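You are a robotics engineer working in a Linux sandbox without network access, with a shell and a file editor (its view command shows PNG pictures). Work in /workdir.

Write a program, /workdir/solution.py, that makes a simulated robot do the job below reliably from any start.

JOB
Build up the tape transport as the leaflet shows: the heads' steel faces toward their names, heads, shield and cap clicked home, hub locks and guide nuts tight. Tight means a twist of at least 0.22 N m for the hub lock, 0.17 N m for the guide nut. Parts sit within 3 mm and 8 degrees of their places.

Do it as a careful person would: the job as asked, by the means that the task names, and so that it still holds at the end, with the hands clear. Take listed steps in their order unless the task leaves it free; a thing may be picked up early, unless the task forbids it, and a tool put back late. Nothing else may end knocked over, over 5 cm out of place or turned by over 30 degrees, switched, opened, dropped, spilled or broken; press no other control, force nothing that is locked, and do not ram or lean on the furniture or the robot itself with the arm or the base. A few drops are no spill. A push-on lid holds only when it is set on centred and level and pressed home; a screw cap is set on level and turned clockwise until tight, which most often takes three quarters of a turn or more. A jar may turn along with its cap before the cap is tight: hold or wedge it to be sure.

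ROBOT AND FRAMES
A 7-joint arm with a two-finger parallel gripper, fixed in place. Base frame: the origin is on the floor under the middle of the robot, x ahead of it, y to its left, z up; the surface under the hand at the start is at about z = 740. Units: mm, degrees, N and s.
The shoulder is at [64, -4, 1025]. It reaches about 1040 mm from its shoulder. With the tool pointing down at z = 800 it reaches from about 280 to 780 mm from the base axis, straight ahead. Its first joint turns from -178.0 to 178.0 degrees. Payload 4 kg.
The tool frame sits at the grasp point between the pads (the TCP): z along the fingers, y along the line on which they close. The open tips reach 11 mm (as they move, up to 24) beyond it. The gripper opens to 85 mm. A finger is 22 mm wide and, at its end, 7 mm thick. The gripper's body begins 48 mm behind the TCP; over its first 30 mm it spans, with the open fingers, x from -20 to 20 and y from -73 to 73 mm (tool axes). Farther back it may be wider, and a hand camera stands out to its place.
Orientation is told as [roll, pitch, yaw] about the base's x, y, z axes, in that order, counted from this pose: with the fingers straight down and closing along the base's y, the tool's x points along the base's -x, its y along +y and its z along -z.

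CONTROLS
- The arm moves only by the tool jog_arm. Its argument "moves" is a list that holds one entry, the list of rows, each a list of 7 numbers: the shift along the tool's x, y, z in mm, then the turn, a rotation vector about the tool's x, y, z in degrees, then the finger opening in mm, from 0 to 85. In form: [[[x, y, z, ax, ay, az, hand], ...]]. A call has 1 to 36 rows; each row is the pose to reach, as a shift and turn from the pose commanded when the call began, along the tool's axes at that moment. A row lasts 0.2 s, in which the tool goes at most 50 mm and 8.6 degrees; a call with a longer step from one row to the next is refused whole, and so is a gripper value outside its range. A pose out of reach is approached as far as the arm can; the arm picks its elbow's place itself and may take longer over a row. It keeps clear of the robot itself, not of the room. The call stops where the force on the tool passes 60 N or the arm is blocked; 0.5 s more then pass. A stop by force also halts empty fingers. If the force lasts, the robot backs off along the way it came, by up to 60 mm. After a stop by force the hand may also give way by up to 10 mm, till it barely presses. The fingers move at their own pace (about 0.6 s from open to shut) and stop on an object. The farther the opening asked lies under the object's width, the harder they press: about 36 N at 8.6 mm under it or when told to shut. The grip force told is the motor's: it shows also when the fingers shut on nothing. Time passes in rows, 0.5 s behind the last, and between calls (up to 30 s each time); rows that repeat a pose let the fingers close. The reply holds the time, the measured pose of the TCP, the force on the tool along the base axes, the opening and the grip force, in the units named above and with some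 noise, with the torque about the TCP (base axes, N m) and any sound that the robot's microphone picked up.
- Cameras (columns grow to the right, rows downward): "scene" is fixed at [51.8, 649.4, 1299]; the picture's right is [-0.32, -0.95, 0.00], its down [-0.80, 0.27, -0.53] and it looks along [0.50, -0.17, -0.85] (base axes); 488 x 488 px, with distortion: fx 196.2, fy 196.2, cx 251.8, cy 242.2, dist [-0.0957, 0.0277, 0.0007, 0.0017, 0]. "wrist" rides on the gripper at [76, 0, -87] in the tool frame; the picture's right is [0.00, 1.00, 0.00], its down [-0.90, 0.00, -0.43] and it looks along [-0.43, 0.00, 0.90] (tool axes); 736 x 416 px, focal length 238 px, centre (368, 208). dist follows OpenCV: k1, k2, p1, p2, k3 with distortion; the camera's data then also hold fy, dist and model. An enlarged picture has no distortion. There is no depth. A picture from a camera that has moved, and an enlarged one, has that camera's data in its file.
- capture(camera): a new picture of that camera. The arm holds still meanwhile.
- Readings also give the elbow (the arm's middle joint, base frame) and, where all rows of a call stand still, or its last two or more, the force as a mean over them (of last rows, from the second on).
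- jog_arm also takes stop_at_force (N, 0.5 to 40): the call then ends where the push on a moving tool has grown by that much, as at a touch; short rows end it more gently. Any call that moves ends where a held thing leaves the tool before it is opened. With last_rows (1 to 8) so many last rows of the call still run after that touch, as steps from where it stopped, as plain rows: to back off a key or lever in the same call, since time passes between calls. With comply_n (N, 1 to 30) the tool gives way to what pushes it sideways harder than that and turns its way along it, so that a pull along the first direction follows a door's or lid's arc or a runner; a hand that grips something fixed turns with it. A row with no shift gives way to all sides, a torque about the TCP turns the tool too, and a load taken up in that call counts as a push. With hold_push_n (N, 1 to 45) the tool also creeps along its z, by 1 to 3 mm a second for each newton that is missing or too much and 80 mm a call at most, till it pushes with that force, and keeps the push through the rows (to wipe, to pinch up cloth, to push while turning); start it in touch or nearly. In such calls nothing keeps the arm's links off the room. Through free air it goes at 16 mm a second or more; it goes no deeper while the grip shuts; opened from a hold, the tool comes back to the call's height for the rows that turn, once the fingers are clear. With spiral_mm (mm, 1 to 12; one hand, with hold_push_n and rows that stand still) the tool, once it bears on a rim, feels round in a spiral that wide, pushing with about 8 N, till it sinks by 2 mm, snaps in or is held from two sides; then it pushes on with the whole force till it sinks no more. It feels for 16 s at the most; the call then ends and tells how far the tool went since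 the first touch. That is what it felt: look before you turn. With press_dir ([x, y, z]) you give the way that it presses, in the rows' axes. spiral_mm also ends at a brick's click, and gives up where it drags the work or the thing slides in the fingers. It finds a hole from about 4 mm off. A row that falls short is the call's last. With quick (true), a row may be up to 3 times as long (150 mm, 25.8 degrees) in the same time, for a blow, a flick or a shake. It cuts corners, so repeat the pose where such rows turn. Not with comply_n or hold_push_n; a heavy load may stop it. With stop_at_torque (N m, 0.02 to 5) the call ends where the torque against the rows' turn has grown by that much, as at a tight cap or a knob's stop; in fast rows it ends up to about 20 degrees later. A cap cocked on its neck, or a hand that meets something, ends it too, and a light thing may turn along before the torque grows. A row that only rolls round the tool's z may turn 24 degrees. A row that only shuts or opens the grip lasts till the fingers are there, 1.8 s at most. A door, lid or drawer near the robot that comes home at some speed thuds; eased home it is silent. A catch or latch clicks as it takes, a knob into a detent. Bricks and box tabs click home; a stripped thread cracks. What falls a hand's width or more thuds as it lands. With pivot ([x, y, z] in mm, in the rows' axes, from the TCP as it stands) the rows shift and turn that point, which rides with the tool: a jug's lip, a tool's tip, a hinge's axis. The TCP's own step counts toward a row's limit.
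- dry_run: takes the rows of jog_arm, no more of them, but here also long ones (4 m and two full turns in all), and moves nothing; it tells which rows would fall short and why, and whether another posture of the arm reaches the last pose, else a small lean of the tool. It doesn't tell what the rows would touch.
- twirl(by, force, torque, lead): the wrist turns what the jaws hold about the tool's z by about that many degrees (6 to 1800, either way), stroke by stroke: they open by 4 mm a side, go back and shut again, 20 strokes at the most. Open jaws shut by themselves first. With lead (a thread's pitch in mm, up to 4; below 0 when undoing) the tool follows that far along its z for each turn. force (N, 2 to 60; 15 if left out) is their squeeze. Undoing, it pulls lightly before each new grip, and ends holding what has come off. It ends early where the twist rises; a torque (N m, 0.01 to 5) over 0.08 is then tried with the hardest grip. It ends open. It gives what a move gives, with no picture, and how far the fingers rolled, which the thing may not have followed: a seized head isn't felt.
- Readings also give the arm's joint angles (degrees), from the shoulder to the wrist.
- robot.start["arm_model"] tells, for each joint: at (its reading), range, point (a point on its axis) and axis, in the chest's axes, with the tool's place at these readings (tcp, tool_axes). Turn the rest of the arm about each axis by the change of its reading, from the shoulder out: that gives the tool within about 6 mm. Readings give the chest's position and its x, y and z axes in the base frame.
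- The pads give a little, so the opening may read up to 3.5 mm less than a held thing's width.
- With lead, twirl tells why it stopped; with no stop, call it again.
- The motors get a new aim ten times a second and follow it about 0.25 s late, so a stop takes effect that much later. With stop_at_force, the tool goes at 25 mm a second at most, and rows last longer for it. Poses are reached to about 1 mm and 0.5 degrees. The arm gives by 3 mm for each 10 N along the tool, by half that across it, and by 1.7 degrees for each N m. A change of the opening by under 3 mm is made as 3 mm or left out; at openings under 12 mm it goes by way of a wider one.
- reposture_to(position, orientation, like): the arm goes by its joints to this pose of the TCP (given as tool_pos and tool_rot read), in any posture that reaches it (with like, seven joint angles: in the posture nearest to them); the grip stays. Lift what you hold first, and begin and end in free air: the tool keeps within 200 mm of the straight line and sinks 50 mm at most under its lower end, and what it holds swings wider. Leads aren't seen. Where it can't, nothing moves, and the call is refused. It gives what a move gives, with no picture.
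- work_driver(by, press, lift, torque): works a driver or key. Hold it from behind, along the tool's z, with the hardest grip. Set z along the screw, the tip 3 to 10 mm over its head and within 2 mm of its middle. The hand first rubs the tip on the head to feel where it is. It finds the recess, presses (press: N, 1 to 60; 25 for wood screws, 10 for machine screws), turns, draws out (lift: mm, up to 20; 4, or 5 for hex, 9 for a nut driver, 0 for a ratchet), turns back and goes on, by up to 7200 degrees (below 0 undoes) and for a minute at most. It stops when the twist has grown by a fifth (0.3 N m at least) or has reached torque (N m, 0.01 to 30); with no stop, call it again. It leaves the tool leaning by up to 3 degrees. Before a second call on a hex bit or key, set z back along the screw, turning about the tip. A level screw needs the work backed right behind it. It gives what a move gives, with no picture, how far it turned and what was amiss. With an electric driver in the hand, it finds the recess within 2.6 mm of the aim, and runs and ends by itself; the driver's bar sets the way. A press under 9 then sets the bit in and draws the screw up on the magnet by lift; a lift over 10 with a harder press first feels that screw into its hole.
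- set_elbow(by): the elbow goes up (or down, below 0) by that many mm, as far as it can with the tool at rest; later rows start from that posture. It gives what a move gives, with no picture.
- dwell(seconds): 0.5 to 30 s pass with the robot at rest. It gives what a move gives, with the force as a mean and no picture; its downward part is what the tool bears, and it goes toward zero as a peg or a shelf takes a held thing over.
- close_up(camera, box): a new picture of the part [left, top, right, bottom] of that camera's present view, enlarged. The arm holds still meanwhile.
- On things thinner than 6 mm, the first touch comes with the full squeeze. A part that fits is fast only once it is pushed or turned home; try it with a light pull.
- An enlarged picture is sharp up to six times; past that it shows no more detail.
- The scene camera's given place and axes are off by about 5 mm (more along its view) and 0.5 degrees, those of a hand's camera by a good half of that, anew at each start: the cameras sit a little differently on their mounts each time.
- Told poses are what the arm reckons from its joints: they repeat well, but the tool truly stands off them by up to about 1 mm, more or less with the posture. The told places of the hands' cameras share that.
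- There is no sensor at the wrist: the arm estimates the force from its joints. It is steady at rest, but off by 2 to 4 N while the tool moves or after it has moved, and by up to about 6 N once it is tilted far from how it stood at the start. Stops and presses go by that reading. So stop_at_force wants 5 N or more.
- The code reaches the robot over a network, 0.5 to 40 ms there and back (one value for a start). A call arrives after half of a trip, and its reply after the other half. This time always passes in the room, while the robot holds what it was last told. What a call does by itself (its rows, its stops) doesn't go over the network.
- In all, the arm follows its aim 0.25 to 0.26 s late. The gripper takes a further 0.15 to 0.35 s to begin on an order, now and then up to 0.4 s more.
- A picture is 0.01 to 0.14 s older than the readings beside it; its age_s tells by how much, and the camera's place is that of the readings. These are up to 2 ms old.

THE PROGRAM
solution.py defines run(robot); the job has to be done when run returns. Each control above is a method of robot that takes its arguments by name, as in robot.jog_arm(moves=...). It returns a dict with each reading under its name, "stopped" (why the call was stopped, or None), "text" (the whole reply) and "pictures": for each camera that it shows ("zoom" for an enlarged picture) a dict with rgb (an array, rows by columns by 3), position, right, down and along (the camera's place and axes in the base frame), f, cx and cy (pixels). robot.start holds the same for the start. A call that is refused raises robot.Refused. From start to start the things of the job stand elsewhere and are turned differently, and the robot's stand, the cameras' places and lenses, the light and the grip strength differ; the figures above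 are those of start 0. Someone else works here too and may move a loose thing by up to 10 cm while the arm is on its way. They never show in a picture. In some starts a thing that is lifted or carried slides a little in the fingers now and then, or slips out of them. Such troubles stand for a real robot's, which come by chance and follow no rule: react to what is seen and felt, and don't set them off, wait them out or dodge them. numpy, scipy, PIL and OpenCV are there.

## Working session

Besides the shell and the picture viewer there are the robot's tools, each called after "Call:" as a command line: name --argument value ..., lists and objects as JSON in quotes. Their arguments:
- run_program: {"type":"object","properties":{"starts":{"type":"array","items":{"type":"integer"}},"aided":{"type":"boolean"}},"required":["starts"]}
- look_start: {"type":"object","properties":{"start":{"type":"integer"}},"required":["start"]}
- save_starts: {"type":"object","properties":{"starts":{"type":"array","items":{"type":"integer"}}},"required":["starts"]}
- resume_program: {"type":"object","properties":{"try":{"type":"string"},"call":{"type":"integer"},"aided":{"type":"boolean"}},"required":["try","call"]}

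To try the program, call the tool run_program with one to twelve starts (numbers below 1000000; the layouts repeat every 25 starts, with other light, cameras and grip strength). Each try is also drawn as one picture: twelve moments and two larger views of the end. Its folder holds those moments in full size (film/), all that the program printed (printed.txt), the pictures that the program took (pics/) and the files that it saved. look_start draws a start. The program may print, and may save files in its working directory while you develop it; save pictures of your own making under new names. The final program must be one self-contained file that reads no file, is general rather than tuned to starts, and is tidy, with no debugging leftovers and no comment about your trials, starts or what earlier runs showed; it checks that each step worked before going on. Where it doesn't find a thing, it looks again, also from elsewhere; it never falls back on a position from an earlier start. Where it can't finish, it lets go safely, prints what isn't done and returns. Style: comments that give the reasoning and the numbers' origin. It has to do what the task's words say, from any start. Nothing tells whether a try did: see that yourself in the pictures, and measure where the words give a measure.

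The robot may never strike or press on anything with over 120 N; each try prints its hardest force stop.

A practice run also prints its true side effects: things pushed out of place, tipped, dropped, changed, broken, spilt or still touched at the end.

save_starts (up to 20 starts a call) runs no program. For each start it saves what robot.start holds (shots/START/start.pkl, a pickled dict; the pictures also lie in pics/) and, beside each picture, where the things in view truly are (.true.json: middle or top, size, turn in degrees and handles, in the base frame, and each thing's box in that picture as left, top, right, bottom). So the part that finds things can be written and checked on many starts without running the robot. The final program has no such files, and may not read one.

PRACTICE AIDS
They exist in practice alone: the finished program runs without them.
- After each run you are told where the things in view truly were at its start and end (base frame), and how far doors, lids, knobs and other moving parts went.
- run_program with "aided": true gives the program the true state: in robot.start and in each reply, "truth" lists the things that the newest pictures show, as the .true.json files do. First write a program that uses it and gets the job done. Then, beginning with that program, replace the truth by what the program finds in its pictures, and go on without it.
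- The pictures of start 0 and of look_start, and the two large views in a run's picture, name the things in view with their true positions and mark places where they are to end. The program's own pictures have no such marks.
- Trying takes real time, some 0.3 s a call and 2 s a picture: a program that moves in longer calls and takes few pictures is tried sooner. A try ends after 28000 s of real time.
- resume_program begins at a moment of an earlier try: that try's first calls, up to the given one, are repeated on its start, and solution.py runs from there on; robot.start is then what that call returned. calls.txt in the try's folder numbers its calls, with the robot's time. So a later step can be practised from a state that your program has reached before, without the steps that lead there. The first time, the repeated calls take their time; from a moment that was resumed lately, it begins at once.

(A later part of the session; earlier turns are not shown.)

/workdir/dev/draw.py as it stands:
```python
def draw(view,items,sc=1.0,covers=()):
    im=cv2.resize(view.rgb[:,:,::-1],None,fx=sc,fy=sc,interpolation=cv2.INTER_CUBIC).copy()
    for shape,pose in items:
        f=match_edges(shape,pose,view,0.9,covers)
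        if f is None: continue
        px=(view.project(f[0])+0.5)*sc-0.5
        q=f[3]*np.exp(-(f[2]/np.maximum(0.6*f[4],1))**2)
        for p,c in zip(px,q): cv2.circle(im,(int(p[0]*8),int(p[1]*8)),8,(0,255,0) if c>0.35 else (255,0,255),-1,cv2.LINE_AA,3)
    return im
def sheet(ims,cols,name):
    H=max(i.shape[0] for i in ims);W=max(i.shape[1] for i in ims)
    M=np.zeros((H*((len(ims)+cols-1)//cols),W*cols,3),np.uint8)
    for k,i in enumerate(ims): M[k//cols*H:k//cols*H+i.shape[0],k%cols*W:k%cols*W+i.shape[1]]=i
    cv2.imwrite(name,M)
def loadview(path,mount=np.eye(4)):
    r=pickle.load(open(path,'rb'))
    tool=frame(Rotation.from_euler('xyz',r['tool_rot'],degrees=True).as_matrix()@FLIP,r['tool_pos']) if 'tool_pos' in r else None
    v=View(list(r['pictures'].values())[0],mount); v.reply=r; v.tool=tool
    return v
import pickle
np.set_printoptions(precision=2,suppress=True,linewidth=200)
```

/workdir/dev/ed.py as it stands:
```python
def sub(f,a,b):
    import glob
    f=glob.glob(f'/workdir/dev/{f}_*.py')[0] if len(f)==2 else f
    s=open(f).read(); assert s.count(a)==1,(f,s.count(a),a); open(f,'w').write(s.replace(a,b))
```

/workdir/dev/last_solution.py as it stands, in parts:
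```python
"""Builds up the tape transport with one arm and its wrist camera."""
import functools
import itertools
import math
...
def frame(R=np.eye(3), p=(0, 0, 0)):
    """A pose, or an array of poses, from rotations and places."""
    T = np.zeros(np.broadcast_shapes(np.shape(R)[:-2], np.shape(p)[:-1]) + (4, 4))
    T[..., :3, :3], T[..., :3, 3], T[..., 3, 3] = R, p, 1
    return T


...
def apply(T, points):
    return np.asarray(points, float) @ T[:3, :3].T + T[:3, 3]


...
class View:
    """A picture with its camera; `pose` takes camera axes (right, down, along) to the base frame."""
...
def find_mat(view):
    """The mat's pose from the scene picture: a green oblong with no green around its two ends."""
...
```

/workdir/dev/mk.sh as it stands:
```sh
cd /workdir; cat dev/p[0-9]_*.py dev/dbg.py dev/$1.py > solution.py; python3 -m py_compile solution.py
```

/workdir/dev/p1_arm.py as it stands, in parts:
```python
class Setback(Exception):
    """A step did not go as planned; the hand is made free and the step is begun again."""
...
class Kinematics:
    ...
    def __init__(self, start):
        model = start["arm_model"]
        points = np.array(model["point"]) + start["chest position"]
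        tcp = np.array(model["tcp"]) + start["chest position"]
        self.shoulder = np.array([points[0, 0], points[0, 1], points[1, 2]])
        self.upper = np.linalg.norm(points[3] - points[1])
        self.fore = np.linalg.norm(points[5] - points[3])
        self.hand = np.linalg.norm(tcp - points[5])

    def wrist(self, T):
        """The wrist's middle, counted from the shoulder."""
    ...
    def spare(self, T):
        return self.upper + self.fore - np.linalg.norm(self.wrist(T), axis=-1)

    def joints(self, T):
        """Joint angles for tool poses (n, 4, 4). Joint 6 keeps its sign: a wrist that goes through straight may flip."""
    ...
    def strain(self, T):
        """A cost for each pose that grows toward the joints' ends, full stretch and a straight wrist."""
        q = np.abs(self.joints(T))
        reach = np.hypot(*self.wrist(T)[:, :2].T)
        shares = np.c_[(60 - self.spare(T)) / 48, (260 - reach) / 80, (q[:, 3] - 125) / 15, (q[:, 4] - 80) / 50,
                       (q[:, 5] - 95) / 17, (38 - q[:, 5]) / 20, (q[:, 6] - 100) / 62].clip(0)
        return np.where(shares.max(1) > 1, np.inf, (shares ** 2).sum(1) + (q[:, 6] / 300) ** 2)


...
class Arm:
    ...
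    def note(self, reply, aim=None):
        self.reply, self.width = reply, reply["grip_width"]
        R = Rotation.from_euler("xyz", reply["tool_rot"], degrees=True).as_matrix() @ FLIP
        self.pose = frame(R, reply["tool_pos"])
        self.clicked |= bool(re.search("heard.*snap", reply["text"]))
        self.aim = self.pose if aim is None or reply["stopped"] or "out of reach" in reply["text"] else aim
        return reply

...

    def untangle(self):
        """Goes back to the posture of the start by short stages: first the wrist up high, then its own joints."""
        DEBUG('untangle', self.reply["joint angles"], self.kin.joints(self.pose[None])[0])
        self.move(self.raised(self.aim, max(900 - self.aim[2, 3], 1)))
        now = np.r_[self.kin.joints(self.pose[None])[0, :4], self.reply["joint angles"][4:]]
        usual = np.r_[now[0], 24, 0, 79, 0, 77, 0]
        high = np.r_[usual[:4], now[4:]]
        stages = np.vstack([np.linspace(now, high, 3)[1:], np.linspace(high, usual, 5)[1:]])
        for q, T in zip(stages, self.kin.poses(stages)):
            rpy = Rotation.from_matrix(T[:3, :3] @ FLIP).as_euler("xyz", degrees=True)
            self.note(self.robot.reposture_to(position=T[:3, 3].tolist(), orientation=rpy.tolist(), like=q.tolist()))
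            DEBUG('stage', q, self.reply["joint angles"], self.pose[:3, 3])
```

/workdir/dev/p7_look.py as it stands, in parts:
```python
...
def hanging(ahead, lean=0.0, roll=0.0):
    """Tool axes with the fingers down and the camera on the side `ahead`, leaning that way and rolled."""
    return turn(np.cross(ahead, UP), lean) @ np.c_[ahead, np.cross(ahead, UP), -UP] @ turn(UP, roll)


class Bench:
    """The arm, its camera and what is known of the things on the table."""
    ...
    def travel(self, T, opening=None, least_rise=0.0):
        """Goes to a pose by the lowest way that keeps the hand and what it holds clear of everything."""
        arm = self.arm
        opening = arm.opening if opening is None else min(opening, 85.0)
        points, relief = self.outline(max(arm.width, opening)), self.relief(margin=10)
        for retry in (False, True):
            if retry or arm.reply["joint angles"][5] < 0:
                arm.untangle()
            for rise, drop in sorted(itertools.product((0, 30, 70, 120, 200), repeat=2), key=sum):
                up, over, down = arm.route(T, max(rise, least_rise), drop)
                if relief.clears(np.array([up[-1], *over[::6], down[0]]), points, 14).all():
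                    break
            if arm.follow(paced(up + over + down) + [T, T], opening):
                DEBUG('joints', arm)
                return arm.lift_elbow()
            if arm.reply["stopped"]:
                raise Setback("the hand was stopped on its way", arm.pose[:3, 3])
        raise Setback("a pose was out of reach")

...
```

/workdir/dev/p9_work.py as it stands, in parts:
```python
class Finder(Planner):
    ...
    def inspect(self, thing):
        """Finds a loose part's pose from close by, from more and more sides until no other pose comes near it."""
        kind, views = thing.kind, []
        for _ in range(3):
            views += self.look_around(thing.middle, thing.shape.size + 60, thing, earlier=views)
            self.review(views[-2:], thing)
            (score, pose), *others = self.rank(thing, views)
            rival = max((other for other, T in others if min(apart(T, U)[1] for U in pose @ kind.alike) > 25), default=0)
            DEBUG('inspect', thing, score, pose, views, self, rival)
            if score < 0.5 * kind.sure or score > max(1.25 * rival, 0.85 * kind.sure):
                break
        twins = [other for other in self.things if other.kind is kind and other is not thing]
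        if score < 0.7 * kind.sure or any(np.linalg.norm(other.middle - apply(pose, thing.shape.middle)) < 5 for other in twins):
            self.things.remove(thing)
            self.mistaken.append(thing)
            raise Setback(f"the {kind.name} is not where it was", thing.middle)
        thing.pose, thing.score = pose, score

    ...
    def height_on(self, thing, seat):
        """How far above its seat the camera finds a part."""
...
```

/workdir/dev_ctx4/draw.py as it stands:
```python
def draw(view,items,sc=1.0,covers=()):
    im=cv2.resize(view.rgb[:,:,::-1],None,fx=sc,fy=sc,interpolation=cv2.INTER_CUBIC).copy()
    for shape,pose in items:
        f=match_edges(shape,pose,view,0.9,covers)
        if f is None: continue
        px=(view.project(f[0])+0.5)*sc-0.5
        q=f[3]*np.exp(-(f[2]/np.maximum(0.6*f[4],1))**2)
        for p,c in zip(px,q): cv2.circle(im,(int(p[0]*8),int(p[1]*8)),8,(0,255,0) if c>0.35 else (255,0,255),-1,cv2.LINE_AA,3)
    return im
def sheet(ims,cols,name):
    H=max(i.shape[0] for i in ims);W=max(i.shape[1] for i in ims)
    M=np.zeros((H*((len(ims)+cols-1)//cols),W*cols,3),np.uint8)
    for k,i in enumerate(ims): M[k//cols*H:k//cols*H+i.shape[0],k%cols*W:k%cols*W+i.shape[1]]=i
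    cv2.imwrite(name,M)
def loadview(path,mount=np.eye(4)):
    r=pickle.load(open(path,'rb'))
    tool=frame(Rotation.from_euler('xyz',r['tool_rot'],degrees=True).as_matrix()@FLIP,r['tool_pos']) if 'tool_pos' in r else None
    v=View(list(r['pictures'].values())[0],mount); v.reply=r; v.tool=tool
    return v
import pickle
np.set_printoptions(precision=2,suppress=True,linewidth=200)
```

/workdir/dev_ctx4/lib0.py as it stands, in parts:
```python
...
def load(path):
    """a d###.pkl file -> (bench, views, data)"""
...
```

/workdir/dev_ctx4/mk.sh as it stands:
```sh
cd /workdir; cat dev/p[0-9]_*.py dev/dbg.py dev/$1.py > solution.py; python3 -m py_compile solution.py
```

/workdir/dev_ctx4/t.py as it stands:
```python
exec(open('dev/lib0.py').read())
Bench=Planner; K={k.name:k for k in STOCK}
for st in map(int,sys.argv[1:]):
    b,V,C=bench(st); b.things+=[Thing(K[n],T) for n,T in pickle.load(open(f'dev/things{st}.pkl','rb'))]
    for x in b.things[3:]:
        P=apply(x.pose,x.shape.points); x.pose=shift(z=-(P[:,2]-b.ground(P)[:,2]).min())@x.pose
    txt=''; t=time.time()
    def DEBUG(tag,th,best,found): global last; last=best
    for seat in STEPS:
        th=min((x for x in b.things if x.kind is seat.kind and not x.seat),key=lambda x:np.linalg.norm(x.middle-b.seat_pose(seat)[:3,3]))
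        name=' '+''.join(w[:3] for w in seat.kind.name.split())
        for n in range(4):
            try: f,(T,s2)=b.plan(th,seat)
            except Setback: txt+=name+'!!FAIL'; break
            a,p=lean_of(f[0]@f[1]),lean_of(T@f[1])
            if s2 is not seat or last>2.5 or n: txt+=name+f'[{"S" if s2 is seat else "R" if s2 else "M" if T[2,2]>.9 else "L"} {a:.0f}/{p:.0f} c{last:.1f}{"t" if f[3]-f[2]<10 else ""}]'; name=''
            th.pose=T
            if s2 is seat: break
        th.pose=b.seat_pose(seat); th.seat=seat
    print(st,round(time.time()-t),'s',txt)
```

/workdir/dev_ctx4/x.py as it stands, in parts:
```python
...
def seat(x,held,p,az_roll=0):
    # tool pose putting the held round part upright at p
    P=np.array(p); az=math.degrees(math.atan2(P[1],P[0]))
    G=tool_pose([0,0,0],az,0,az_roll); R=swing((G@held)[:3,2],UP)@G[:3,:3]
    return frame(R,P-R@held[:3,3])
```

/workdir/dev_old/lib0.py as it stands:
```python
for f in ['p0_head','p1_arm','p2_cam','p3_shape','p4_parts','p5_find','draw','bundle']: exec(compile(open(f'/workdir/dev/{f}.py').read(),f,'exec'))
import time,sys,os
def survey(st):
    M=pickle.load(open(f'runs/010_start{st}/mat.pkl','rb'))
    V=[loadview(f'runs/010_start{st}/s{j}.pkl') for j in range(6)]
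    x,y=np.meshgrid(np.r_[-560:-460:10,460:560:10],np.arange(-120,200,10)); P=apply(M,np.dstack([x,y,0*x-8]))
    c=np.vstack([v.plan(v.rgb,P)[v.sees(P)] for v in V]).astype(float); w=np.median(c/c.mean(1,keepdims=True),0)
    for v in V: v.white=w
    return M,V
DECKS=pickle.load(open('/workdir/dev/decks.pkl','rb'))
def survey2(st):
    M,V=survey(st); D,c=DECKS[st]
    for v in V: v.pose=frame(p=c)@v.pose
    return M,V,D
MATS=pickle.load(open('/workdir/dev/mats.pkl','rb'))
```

```bash
cd /workdir; cat dev/t.py; python3 - <<'E'
import pickle,numpy as np,glob
np.set_printoptions(precision=1,suppress=True,linewidth=200)
for f in sorted(glob.glob('shots/*/start.pkl'),key=lambda s:int(s.split('/')[1])):
    s=pickle.load(open(f,'rb')); print(f.split('/')[1],np.array(s['joint angles']),s['tool_pos'],s['chest position'])
m=s['arm_model']
print(m)
E
```

```text
exec(open('dev/lib0.py').read())
Bench=Planner; K={k.name:k for k in STOCK}
exec(os.environ.get("PATCH",""))
for st in map(int,sys.argv[1:]):
    b,V,C=bench(st); b.things+=[Thing(K[n],T) for n,T in pickle.load(open(f'dev/things{st}.pkl','rb'))]
    for x in b.things[3:]:
        P=apply(x.pose,x.shape.points); x.pose=shift(z=-(P[:,2]-b.ground(P)[:,2]).min())@x.pose
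    txt=''; t=time.time()
    def DEBUG(tag,th,best,found): global last; last=best
    for seat in STEPS:
        th=min((x for x in b.things if x.kind is seat.kind and not x.seat),key=lambda x:np.linalg.norm(x.middle-b.seat_pose(seat)[:3,3]))
        name=' '+''.join(w[:3] for w in seat.kind.name.split())
        for n in range(4):
            try: f,(T,s2)=b.plan(th,seat)
            except Setback: txt+=name+'!!FAIL'; break
            a,p=lean_of(f[0]@f[1]),lean_of(T@f[1])
            if s2 is not seat or last>2.5 or n: txt+=name+f'[{"S" if s2 is seat else "R" if s2 else "M" if T[2,2]>.9 else "L"} {a:.0f}/{p:.0f} c{last:.1f}{"t" if f[3]-f[2]<10 else ""}]'; name=''
            th.pose=T
            if s2 is seat: break
        th.pose=b.seat_pose(seat); th.seat=seat
    print(st,round(time.time()-t),'s',txt)
0 [ 41.9  24.3   1.   79.3  -0.5  76.3 138.9] [419.3, 317.6, 1024.2] [-0.1, 0.0, 1025.0]
1 [  17.7   23.7   49.5   84.9  -17.8   79.8 -147.3] [490.1, -116.4, 1040.8] [-0.0, -0.0, 1024.9]
2 [87.4 22.  -1.6 86.9  0.7 71.3 91. ] [70.5, 453.9, 1004.1] [0.0, -0.0, 1024.7]
3 [  0.9  17.6 -36.8  89.7  10.8  76.3 141.1] [417.7, 192.7, 1043.8] [-0.1, -0.0, 1024.8]
4 [ 42.9  16.7  -3.   93.3   1.   70.1 133.9] [351.8, 295.0, 1011.0] [0.0, 0.0, 1024.8]
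5 [84.1  7.4 -1.9 88.   0.2 84.5 94. ] [86.1, 366.2, 1102.7] [-0.0, -0.1, 1024.9]
6 [-30.2  24.5 -67.6  84.5  22.6  85.9 143. ] [448.3, 101.1, 1080.6] [-0.1, -0.1, 1024.8]
7 [ 75.   18.1  -1.   80.7   0.3  81.1 104.1] [167.8, 427.8, 1066.9] [-0.0, -0.1, 1024.7]
8 [ 46.1  15.6  -1.8  88.8   0.5  75.6 132.2] [340.9, 308.4, 1042.9] [-0.0, 0.0, 1024.8]
9 [ 63.1  23.1  -1.6  82.5   0.6  74.3 115.2] [262.3, 422.2, 1017.7] [0.1, -0.0, 1024.7]
10 [ 57.   15.2  -3.3  81.2   0.9  83.6 119.7] [273.5, 364.1, 1086.6] [-0.0, -0.0, 1024.8]
11 [ 28.8  26.7 -11.8  74.3   5.4  79.4 139.6] [458.6, 291.6, 1034.9] [-0.1, 0.0, 1025.0]
12 [ 73.4  16.2  11.6  79.1  -3.1  84.9 118. ] [241.3, 391.4, 1091.0] [0.1, -0.0, 1024.9]
13 [-37.6  31.1 -74.5  79.5  29.9  91.1 146.2] [480.0, 42.3, 1088.5] [0.1, -0.2, 1024.9]
14 [129.6 -41.3  85.7  91.5  41.2  91.6 136.2] [466.4, 18.1, 1048.8] [-0.1, -0.2, 1024.8]
15 [ 59.   17.8  -2.4  90.2   0.9  71.9 118.4] [267.4, 373.7, 1018.8] [0.1, 0.0, 1024.8]
16 [ -5.   22.2 -40.8  87.4  15.   75.8 143. ] [453.8, 169.6, 1031.3] [0.1, 0.1, 1024.8]
17 [ 58.6  15.9   1.9  76.1  -0.5  88.  123.2] [290.7, 362.5, 1108.9] [0.0, -0.0, 1024.7]
18 [ 48.1  14.6  -0.5  82.6   0.1  82.8 131.4] [336.0, 314.0, 1083.2] [-0.1, 0.0, 1024.8]
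19 [ 17.5  27.  -23.3  70.4  10.5  84.5 140.4] [479.8, 256.1, 1063.1] [0.0, 0.1, 1024.8]
{'at': [17.55, 27.02, -23.33, 70.36, 10.47, 84.51, 140.43], 'range': [[-175.0, 175.0], [-126.0, 126.0], [-175.0, 175.0], [2.0, 145.0], [-175.0, 175.0], [-117.0, 117.0], [-175.0, 175.0]], 'point': [[60.0, 0.0, -128.4], [61.6, -5.1, 0.0], [154.7, 17.6, 187.4], [241.9, 51.3, 376.0], [398.0, 188.4, 357.6], [479.2, 255.7, 347.8], [479.5, 255.9, 180.3]], 'axis': [[0.0, 0.0, 1.0], [-0.3015, 0.9535, 0.0], [-0.4332, -0.137, -0.8908], [-0.6133, 0.7691, 0.1799], [-0.7677, -0.634, 0.0934], [-0.6368, 0.771, -0.0009], [-0.0024, -0.0007, 1.0]], 'slides': [False, False, False, False, False, False, False], 'tcp': [479.8, 256.0, 38.3], 'tool_axes': [[-1.0, 0.0003, -0.0024], [0.0003, 1.0, 0.0007], [0.0024, 0.0007, -1.0]]}
```

```bash
cd /workdir; python3 - <<'E'
exec(open('dev/ed.py').read())
sub('p0','import functools\n','import contextlib\nimport functools\n')
sub('p1','''        self.hand = np.linalg.norm(tcp - points[5])
''','''        self.hand = np.linalg.norm(tcp - points[5])
        self.barred = []           # places of the wrist that the arm could not reach
''')
sub('p1','''        """A cost for each pose that grows toward the joints' ends, full stretch and a straight wrist."""
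        q = np.abs(self.joints(T))
        reach = np.hypot(*self.wrist(T)[:, :2].T)
        shares = np.c_[(60 - self.spare(T)) / 48, (260 - reach) / 80, (q[:, 3] - 125) / 15, (q[:, 4] - 80) / 50,
                       (q[:, 5] - 95) / 17, (38 - q[:, 5]) / 20, (q[:, 6] - 100) / 62].clip(0)
        return np.where(shares.max(1) > 1, np.inf, (shares ** 2).sum(1) + (q[:, 6] / 300) ** 2)
''','''        """A cost for each pose that grows toward the joints' ends, full stretch, a straight wrist and the robot's body."""
        q, wrist = np.abs(self.joints(T)), self.wrist(T)
        off_body = np.hypot(wrist[:, 0] + 130, wrist[:, 1])          # the body stands behind the shoulder
        shares = np.c_[(60 - self.spare(T)) / 48, (390 - off_body) / 80, (q[:, 3] - 125) / 15, (q[:, 4] - 80) / 50,
                       (q[:, 5] - 95) / 17, (38 - q[:, 5]) / 20, (q[:, 6] - 100) / 62].clip(0)
        cost = (shares ** 2).sum(1) + (q[:, 6] / 300) ** 2
        for place in self.barred:
            cost += 6 * (np.linalg.norm(wrist - place, axis=1) < 80)
        return np.where(shares.max(1) > 1, np.inf, cost)
''')
sub('p1','''    def untangle(self):
        """Goes back to the posture of the start by short stages: first the wrist up high, then its own joints."""
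''','''    def tangled(self):
        """Whether the shoulder or the wrist has flipped over, which leaves the joints less room than `Kinematics` reckons."""
        q = self.reply["joint angles"]
        return abs(q[2]) > 110 or q[5] < 0

    def untangle(self):
        """Goes to a plain posture by short stages: first the wrist up high, then its own joints."""
''')
sub('p1','usual = np.r_[now[0], 24,','usual = np.r_[np.clip(now[0], -80, 80), 24,')
sub('p1','''            self.note(self.robot.reposture_to(position=T[:3, 3].tolist(), orientation=rpy.tolist(), like=q.tolist()))
''','''            with contextlib.suppress(self.robot.Refused):        # a later stage may still have a way
                self.note(self.robot.reposture_to(position=T[:3, 3].tolist(), orientation=rpy.tolist(), like=q.tolist()))
''')
sub('p7','if retry or arm.reply["joint angles"][5] < 0:','if retry or arm.tangled():')
sub('p7','''        raise Setback("a pose was out of reach")''','''        arm.kin.barred.append(arm.kin.wrist(T))
        raise Setback("a pose was out of reach")''')
sub('p9','''        for _ in range(3):
            height = self.height_on(thing, seat)
            if seat.torque:
                if thing.fast and height < 2.5:
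''','''        for doubt in (2.5, 2.5, 4):        # the camera may be 2 mm out; a second stop by torque outweighs that
            height = self.height_on(thing, seat)
            if seat.torque:
                if thing.fast and height < doubt:
''')
E
cat dev/lib0.py | head -60; python3 - <<'E'
exec(open('dev/lib0.py').read())
import json,glob
for st in range(20):
    s=pickle.load(open(f'shots/{st}/start.pkl','rb'))
    class R: start=s
    b=Bench(R); mat=find_mat(View(s['pictures']['scene']))
    out=[]
    for x, y, lean in ((-340, -70, 8), (-340, 60, 21), (0, 60, 21), (0, -70, 8), (360, -70, 8), (360, 60, 21)):
        Rr = hanging(mat[:3, 1], lean); eye = apply(mat, (x, y, 420)); T=frame(Rr, eye - Rr @ b.camera[:3, 3])
        out.append(b.arm.kin.strain(T[None])[0])
    print(st,mat[:2,3].round(),round(math.degrees(math.atan2(mat[1,1],mat[0,1]))),np.round(out,2))
E
```

```text
import glob,time,sys,os,pickle,json
for f in sorted(glob.glob('/workdir/dev/p[0-9]_*.py'))+['/workdir/dev/draw.py']: exec(compile(open(f).read(),f,'exec'))
np.set_printoptions(precision=2,suppress=True,linewidth=200)
def vec(T): return np.r_[T[:3,3],Rotation.from_matrix(T[:3,:3]).as_rotvec(degrees=True)]
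def DEBUG(*a): pass
def unpack(d,mount,white,w=85):
    v=View(d,mount,white); v.covers=[(hand_shape(d.get('w',w)),d['hand'])]; return v
def bench(st):
    S=pickle.load(open(glob.glob(f'/workdir/runs/02[01]_start{st}/survey.pkl')[0],'rb'))
    class R: start=pickle.load(open(f'/workdir/shots/{st}/start.pkl','rb'))
    b=Bench(R); b.mount,b.white=S['mount'],S['white']
    b.deck,b.mat,b.leaflet=Thing(DECK,S['deck']),Thing(MAT,S['mat']),Thing(LEAFLET,S['leaflet']); b.things=[b.mat,b.deck,b.leaflet]
    return b,[unpack(d,b.mount,b.white) for d in S['views']],[unpack(d,b.mount,b.white) for d in S['close']]
def truth(st): return json.load(open(f'/workdir/shots/{st}/pics/000_scene.true.json'))['things']
def crop(V,t,half=45,n=130,cov=()):
    v=max(V,key=lambda v:v.sees(level_grid(t.middle,15,1),cov).sum()+0.1*unit(v.pose[:3,3]-t.middle)[2])
    c=v.project(t.middle); r=max(half,t.shape.size*1.1)*0.6*v.f/np.linalg.norm(v.pose[:3,3]-t.middle); k=n/2/r
    im=draw(v,[(t.shape,t.pose)],k); im=cv2.getRectSubPix(im,(n,n),tuple(map(float,(c+.5)*k)))
    cv2.putText(im,f'{t.kind.name[:8]} {t.score:.2f}',(2,12),0,0.42,(0,255,255),1); return im
KINDS={k.name:k for k in (*STOCK,DECK,MAT,LEAFLET)}
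def load(path):
    """a d###.pkl file -> (bench, views, data)"""
    D=pickle.load(open(path,'rb')); S=D['state']; folder=os.path.dirname(path)
    class R: start=pickle.load(open(folder+'/start.pkl','rb'))
    b=Fitter(R); b.mount,b.white=S['mount'],S['white']
    for name,pose,score,seat in S['things']:
        t=Thing(KINDS[name],pose,score); t.seat=None if seat is None else STEPS[seat]; b.things.append(t)
    b.mat,b.deck,b.leaflet=b.things[:3]
    if S['held'] is not None: b.held,b.hold=b.things[S['held']],S['hold']
    V=[]
    for d in D['views']:
        v=View(dict(d,rgb=cv2.imdecode(d['rgb'],1)),b.mount,b.white); v.covers=[(hand_shape(round(d['w'])),d['hand'])]; V.append(v)
    b.arm.pose=b.arm.aim=D['views'][-1]['hand']; b.arm.width=D['views'][-1]['w']
    return b,V,D
def near(b,D): return min((t for t in b.things if t.kind.name==D['kind']),key=lambda t:np.linalg.norm(t.pose[:3,3]-D['pose'][:3,3]))
def zoom(v,p,half,n=400,items=(),cov=()):
    c=v.project(p); r=half*v.f/np.linalg.norm(v.pose[:3,3]-p); k=n/2/r
    return cv2.getRectSubPix(draw(v,items,k,cov),(n,n),tuple(map(float,(c+.5)*k)))
0 [379. 376.] 46 [0.03 0.02 0.   0.   0.03 0.02]
1 [486.  24.] 0 [0.04 0.03 0.   0.01 0.03 0.03]
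2 [412. 344.] 45 [0.03 0.02 0.   0.   0.03 0.02]
3 [424. 400.] 46 [0.02 0.02 0.   0.   0.02 0.02]
4 [508. 349.] 45 [0.01 0.01 0.   0.   0.03 0.72]
5 [449. 310.] 46 [0.02 0.02 0.   0.   0.03 0.03]
6 [496. 270.] 45 [0.01 0.01 0.   0.   0.03 0.47]
7 [424. 411.] 46 [0.02 0.02 0.   0.   0.02 0.02]
8 [496. 259.] 45 [0.01 0.01 0.   0.01 0.04 0.5 ]
9 [389. 433.] 46 [0.03 0.05 0.   0.   0.02 0.02]
10 [383. 361.] 45 [0.03 0.02 0.   0.   0.03 0.02]
11 [402. 377.] 46 [0.03 0.02 0.   0.   0.02 0.02]
12 [483. 125.] 1 [0.04 0.04 0.01 0.01 0.02 0.02]
13 [479. 344.] 45 [0.02 0.01 0.   0.   0.03 0.12]
14 [ 372. -395.] -45 [0.02 0.02 0.   0.   0.03 0.03]
15 [423. 400.] 45 [0.02 0.02 0.   0.   0.02 0.02]
16 [423. 332.] 45 [0.02 0.02 0.   0.   0.03 0.02]
17 [429. 338.] 45 [0.02 0.02 0.   0.   0.03 0.02]
18 [383. 372.] 45 [0.03 0.02 0.   0.   0.02 0.02]
19 [451. 372.] 45 [0.02 0.02 0.   0.   0.02 0.02]
```

```bash
cd /workdir; python3 - <<'E'
exec(open('dev/ed.py').read())
sub('p7','''            eye = apply(mat, (x, y, 420))
            self.travel(frame(R, eye - R @ self.camera[:3, 3]), 85)
''','''            tools = frame(R, apply(mat, [(x, y, 420), (0.7 * x, 0.5 * y, 400)]) - R @ self.camera[:3, 3])
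            self.travel(tools[np.argmin(self.arm.kin.strain(tools) + (0, 3))], 85)
''')
E
nproc; (python3 dev/t.py 0 2 5 & python3 dev/t.py 7 9 12 & python3 dev/t.py 13 16 19; wait) | sort -n; sh dev/mk.sh e9
```

```text
2
0 21 s  erahea[S 19/38 c4.1] rechea[S 19/38 c4.4] plahea[L 5/0 c11.3][S 60/30 c6.7] guinut[S 9/37 c4.4] cap[L 12/8 c11.9][S 60/30 c7.2]
2 16 s  erahea[L 2/0 c13.0][S 60/31 c6.8] rechea[L 2/0 c11.5][S 60/31 c6.9] plahea[S 67/24 c8.1] guifla[S 20/21 c3.6] guinut[S 11/37 c4.4] cap[L 7/8 c11.5][S 60/29 c7.3]
5 24 s  erahea[L 10/8 c16.1][S 37/53 c8.1] rechea[L 7/8 c14.0][R 68/23 c9.6][S 3/1 c0.4] plahea[R 35/53 c12.3][S 3/1 c0.6] guisle[S 25/22 c3.2]
7 26 s  hubada[S 20/30 c2.7] erahea[L 3/0 c11.8][S 68/23 c6.7] rechea[R 18/27 c6.6][S 3/0 c0.4] plahea[L 1/8 c16.4][R 60/27 c9.6][S 3/0 c0.4] guifla[S 15/15 c2.9]
9 21 s  erahea[L 3/0 c14.6][R 60/29 c9.9][S 2/0 c0.8] rechea[L 3/0 c13.4][S 60/30 c8.6] plahea[S 45/45 c7.8] guisle[S 51/45 c8.5]
12 17 s  erahea[L 15/0 c14.6][R 45/45 c10.2][S 2/1 c0.3] rechea[L 6/8 c13.9][R 52/38 c10.0][S 2/1 c0.4] plahea[R 32/58 c13.0][S 2/1 c0.3]
13 21 s  erahea[L 2/0 c11.1][S 60/30 c6.8] rechea[S 23/30 c3.5] plahea[L 7/0 c12.4][S 60/30 c6.8] guisle[S 27/45 c6.6] guifla[S 28/30 c4.2]
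16 19 s  erahea[L 3/0 c14.2][R 52/34 c9.9][S 3/0 c0.5] rechea[L 11/0 c12.5][S 60/30 c6.8] plahea[S 39/52 c8.4] guisle[L 17/8 c11.8][S 68/22 c6.8]
19 21 s  hubada[S 24/30 c3.3] erahea[L 2/0 c15.4][R 45/43 c10.0][S 2/0 c0.4] rechea[L 6/8 c12.3][S 60/30 c6.7] plahea[L 2/0 c10.9][S 60/30 c6.7]
```

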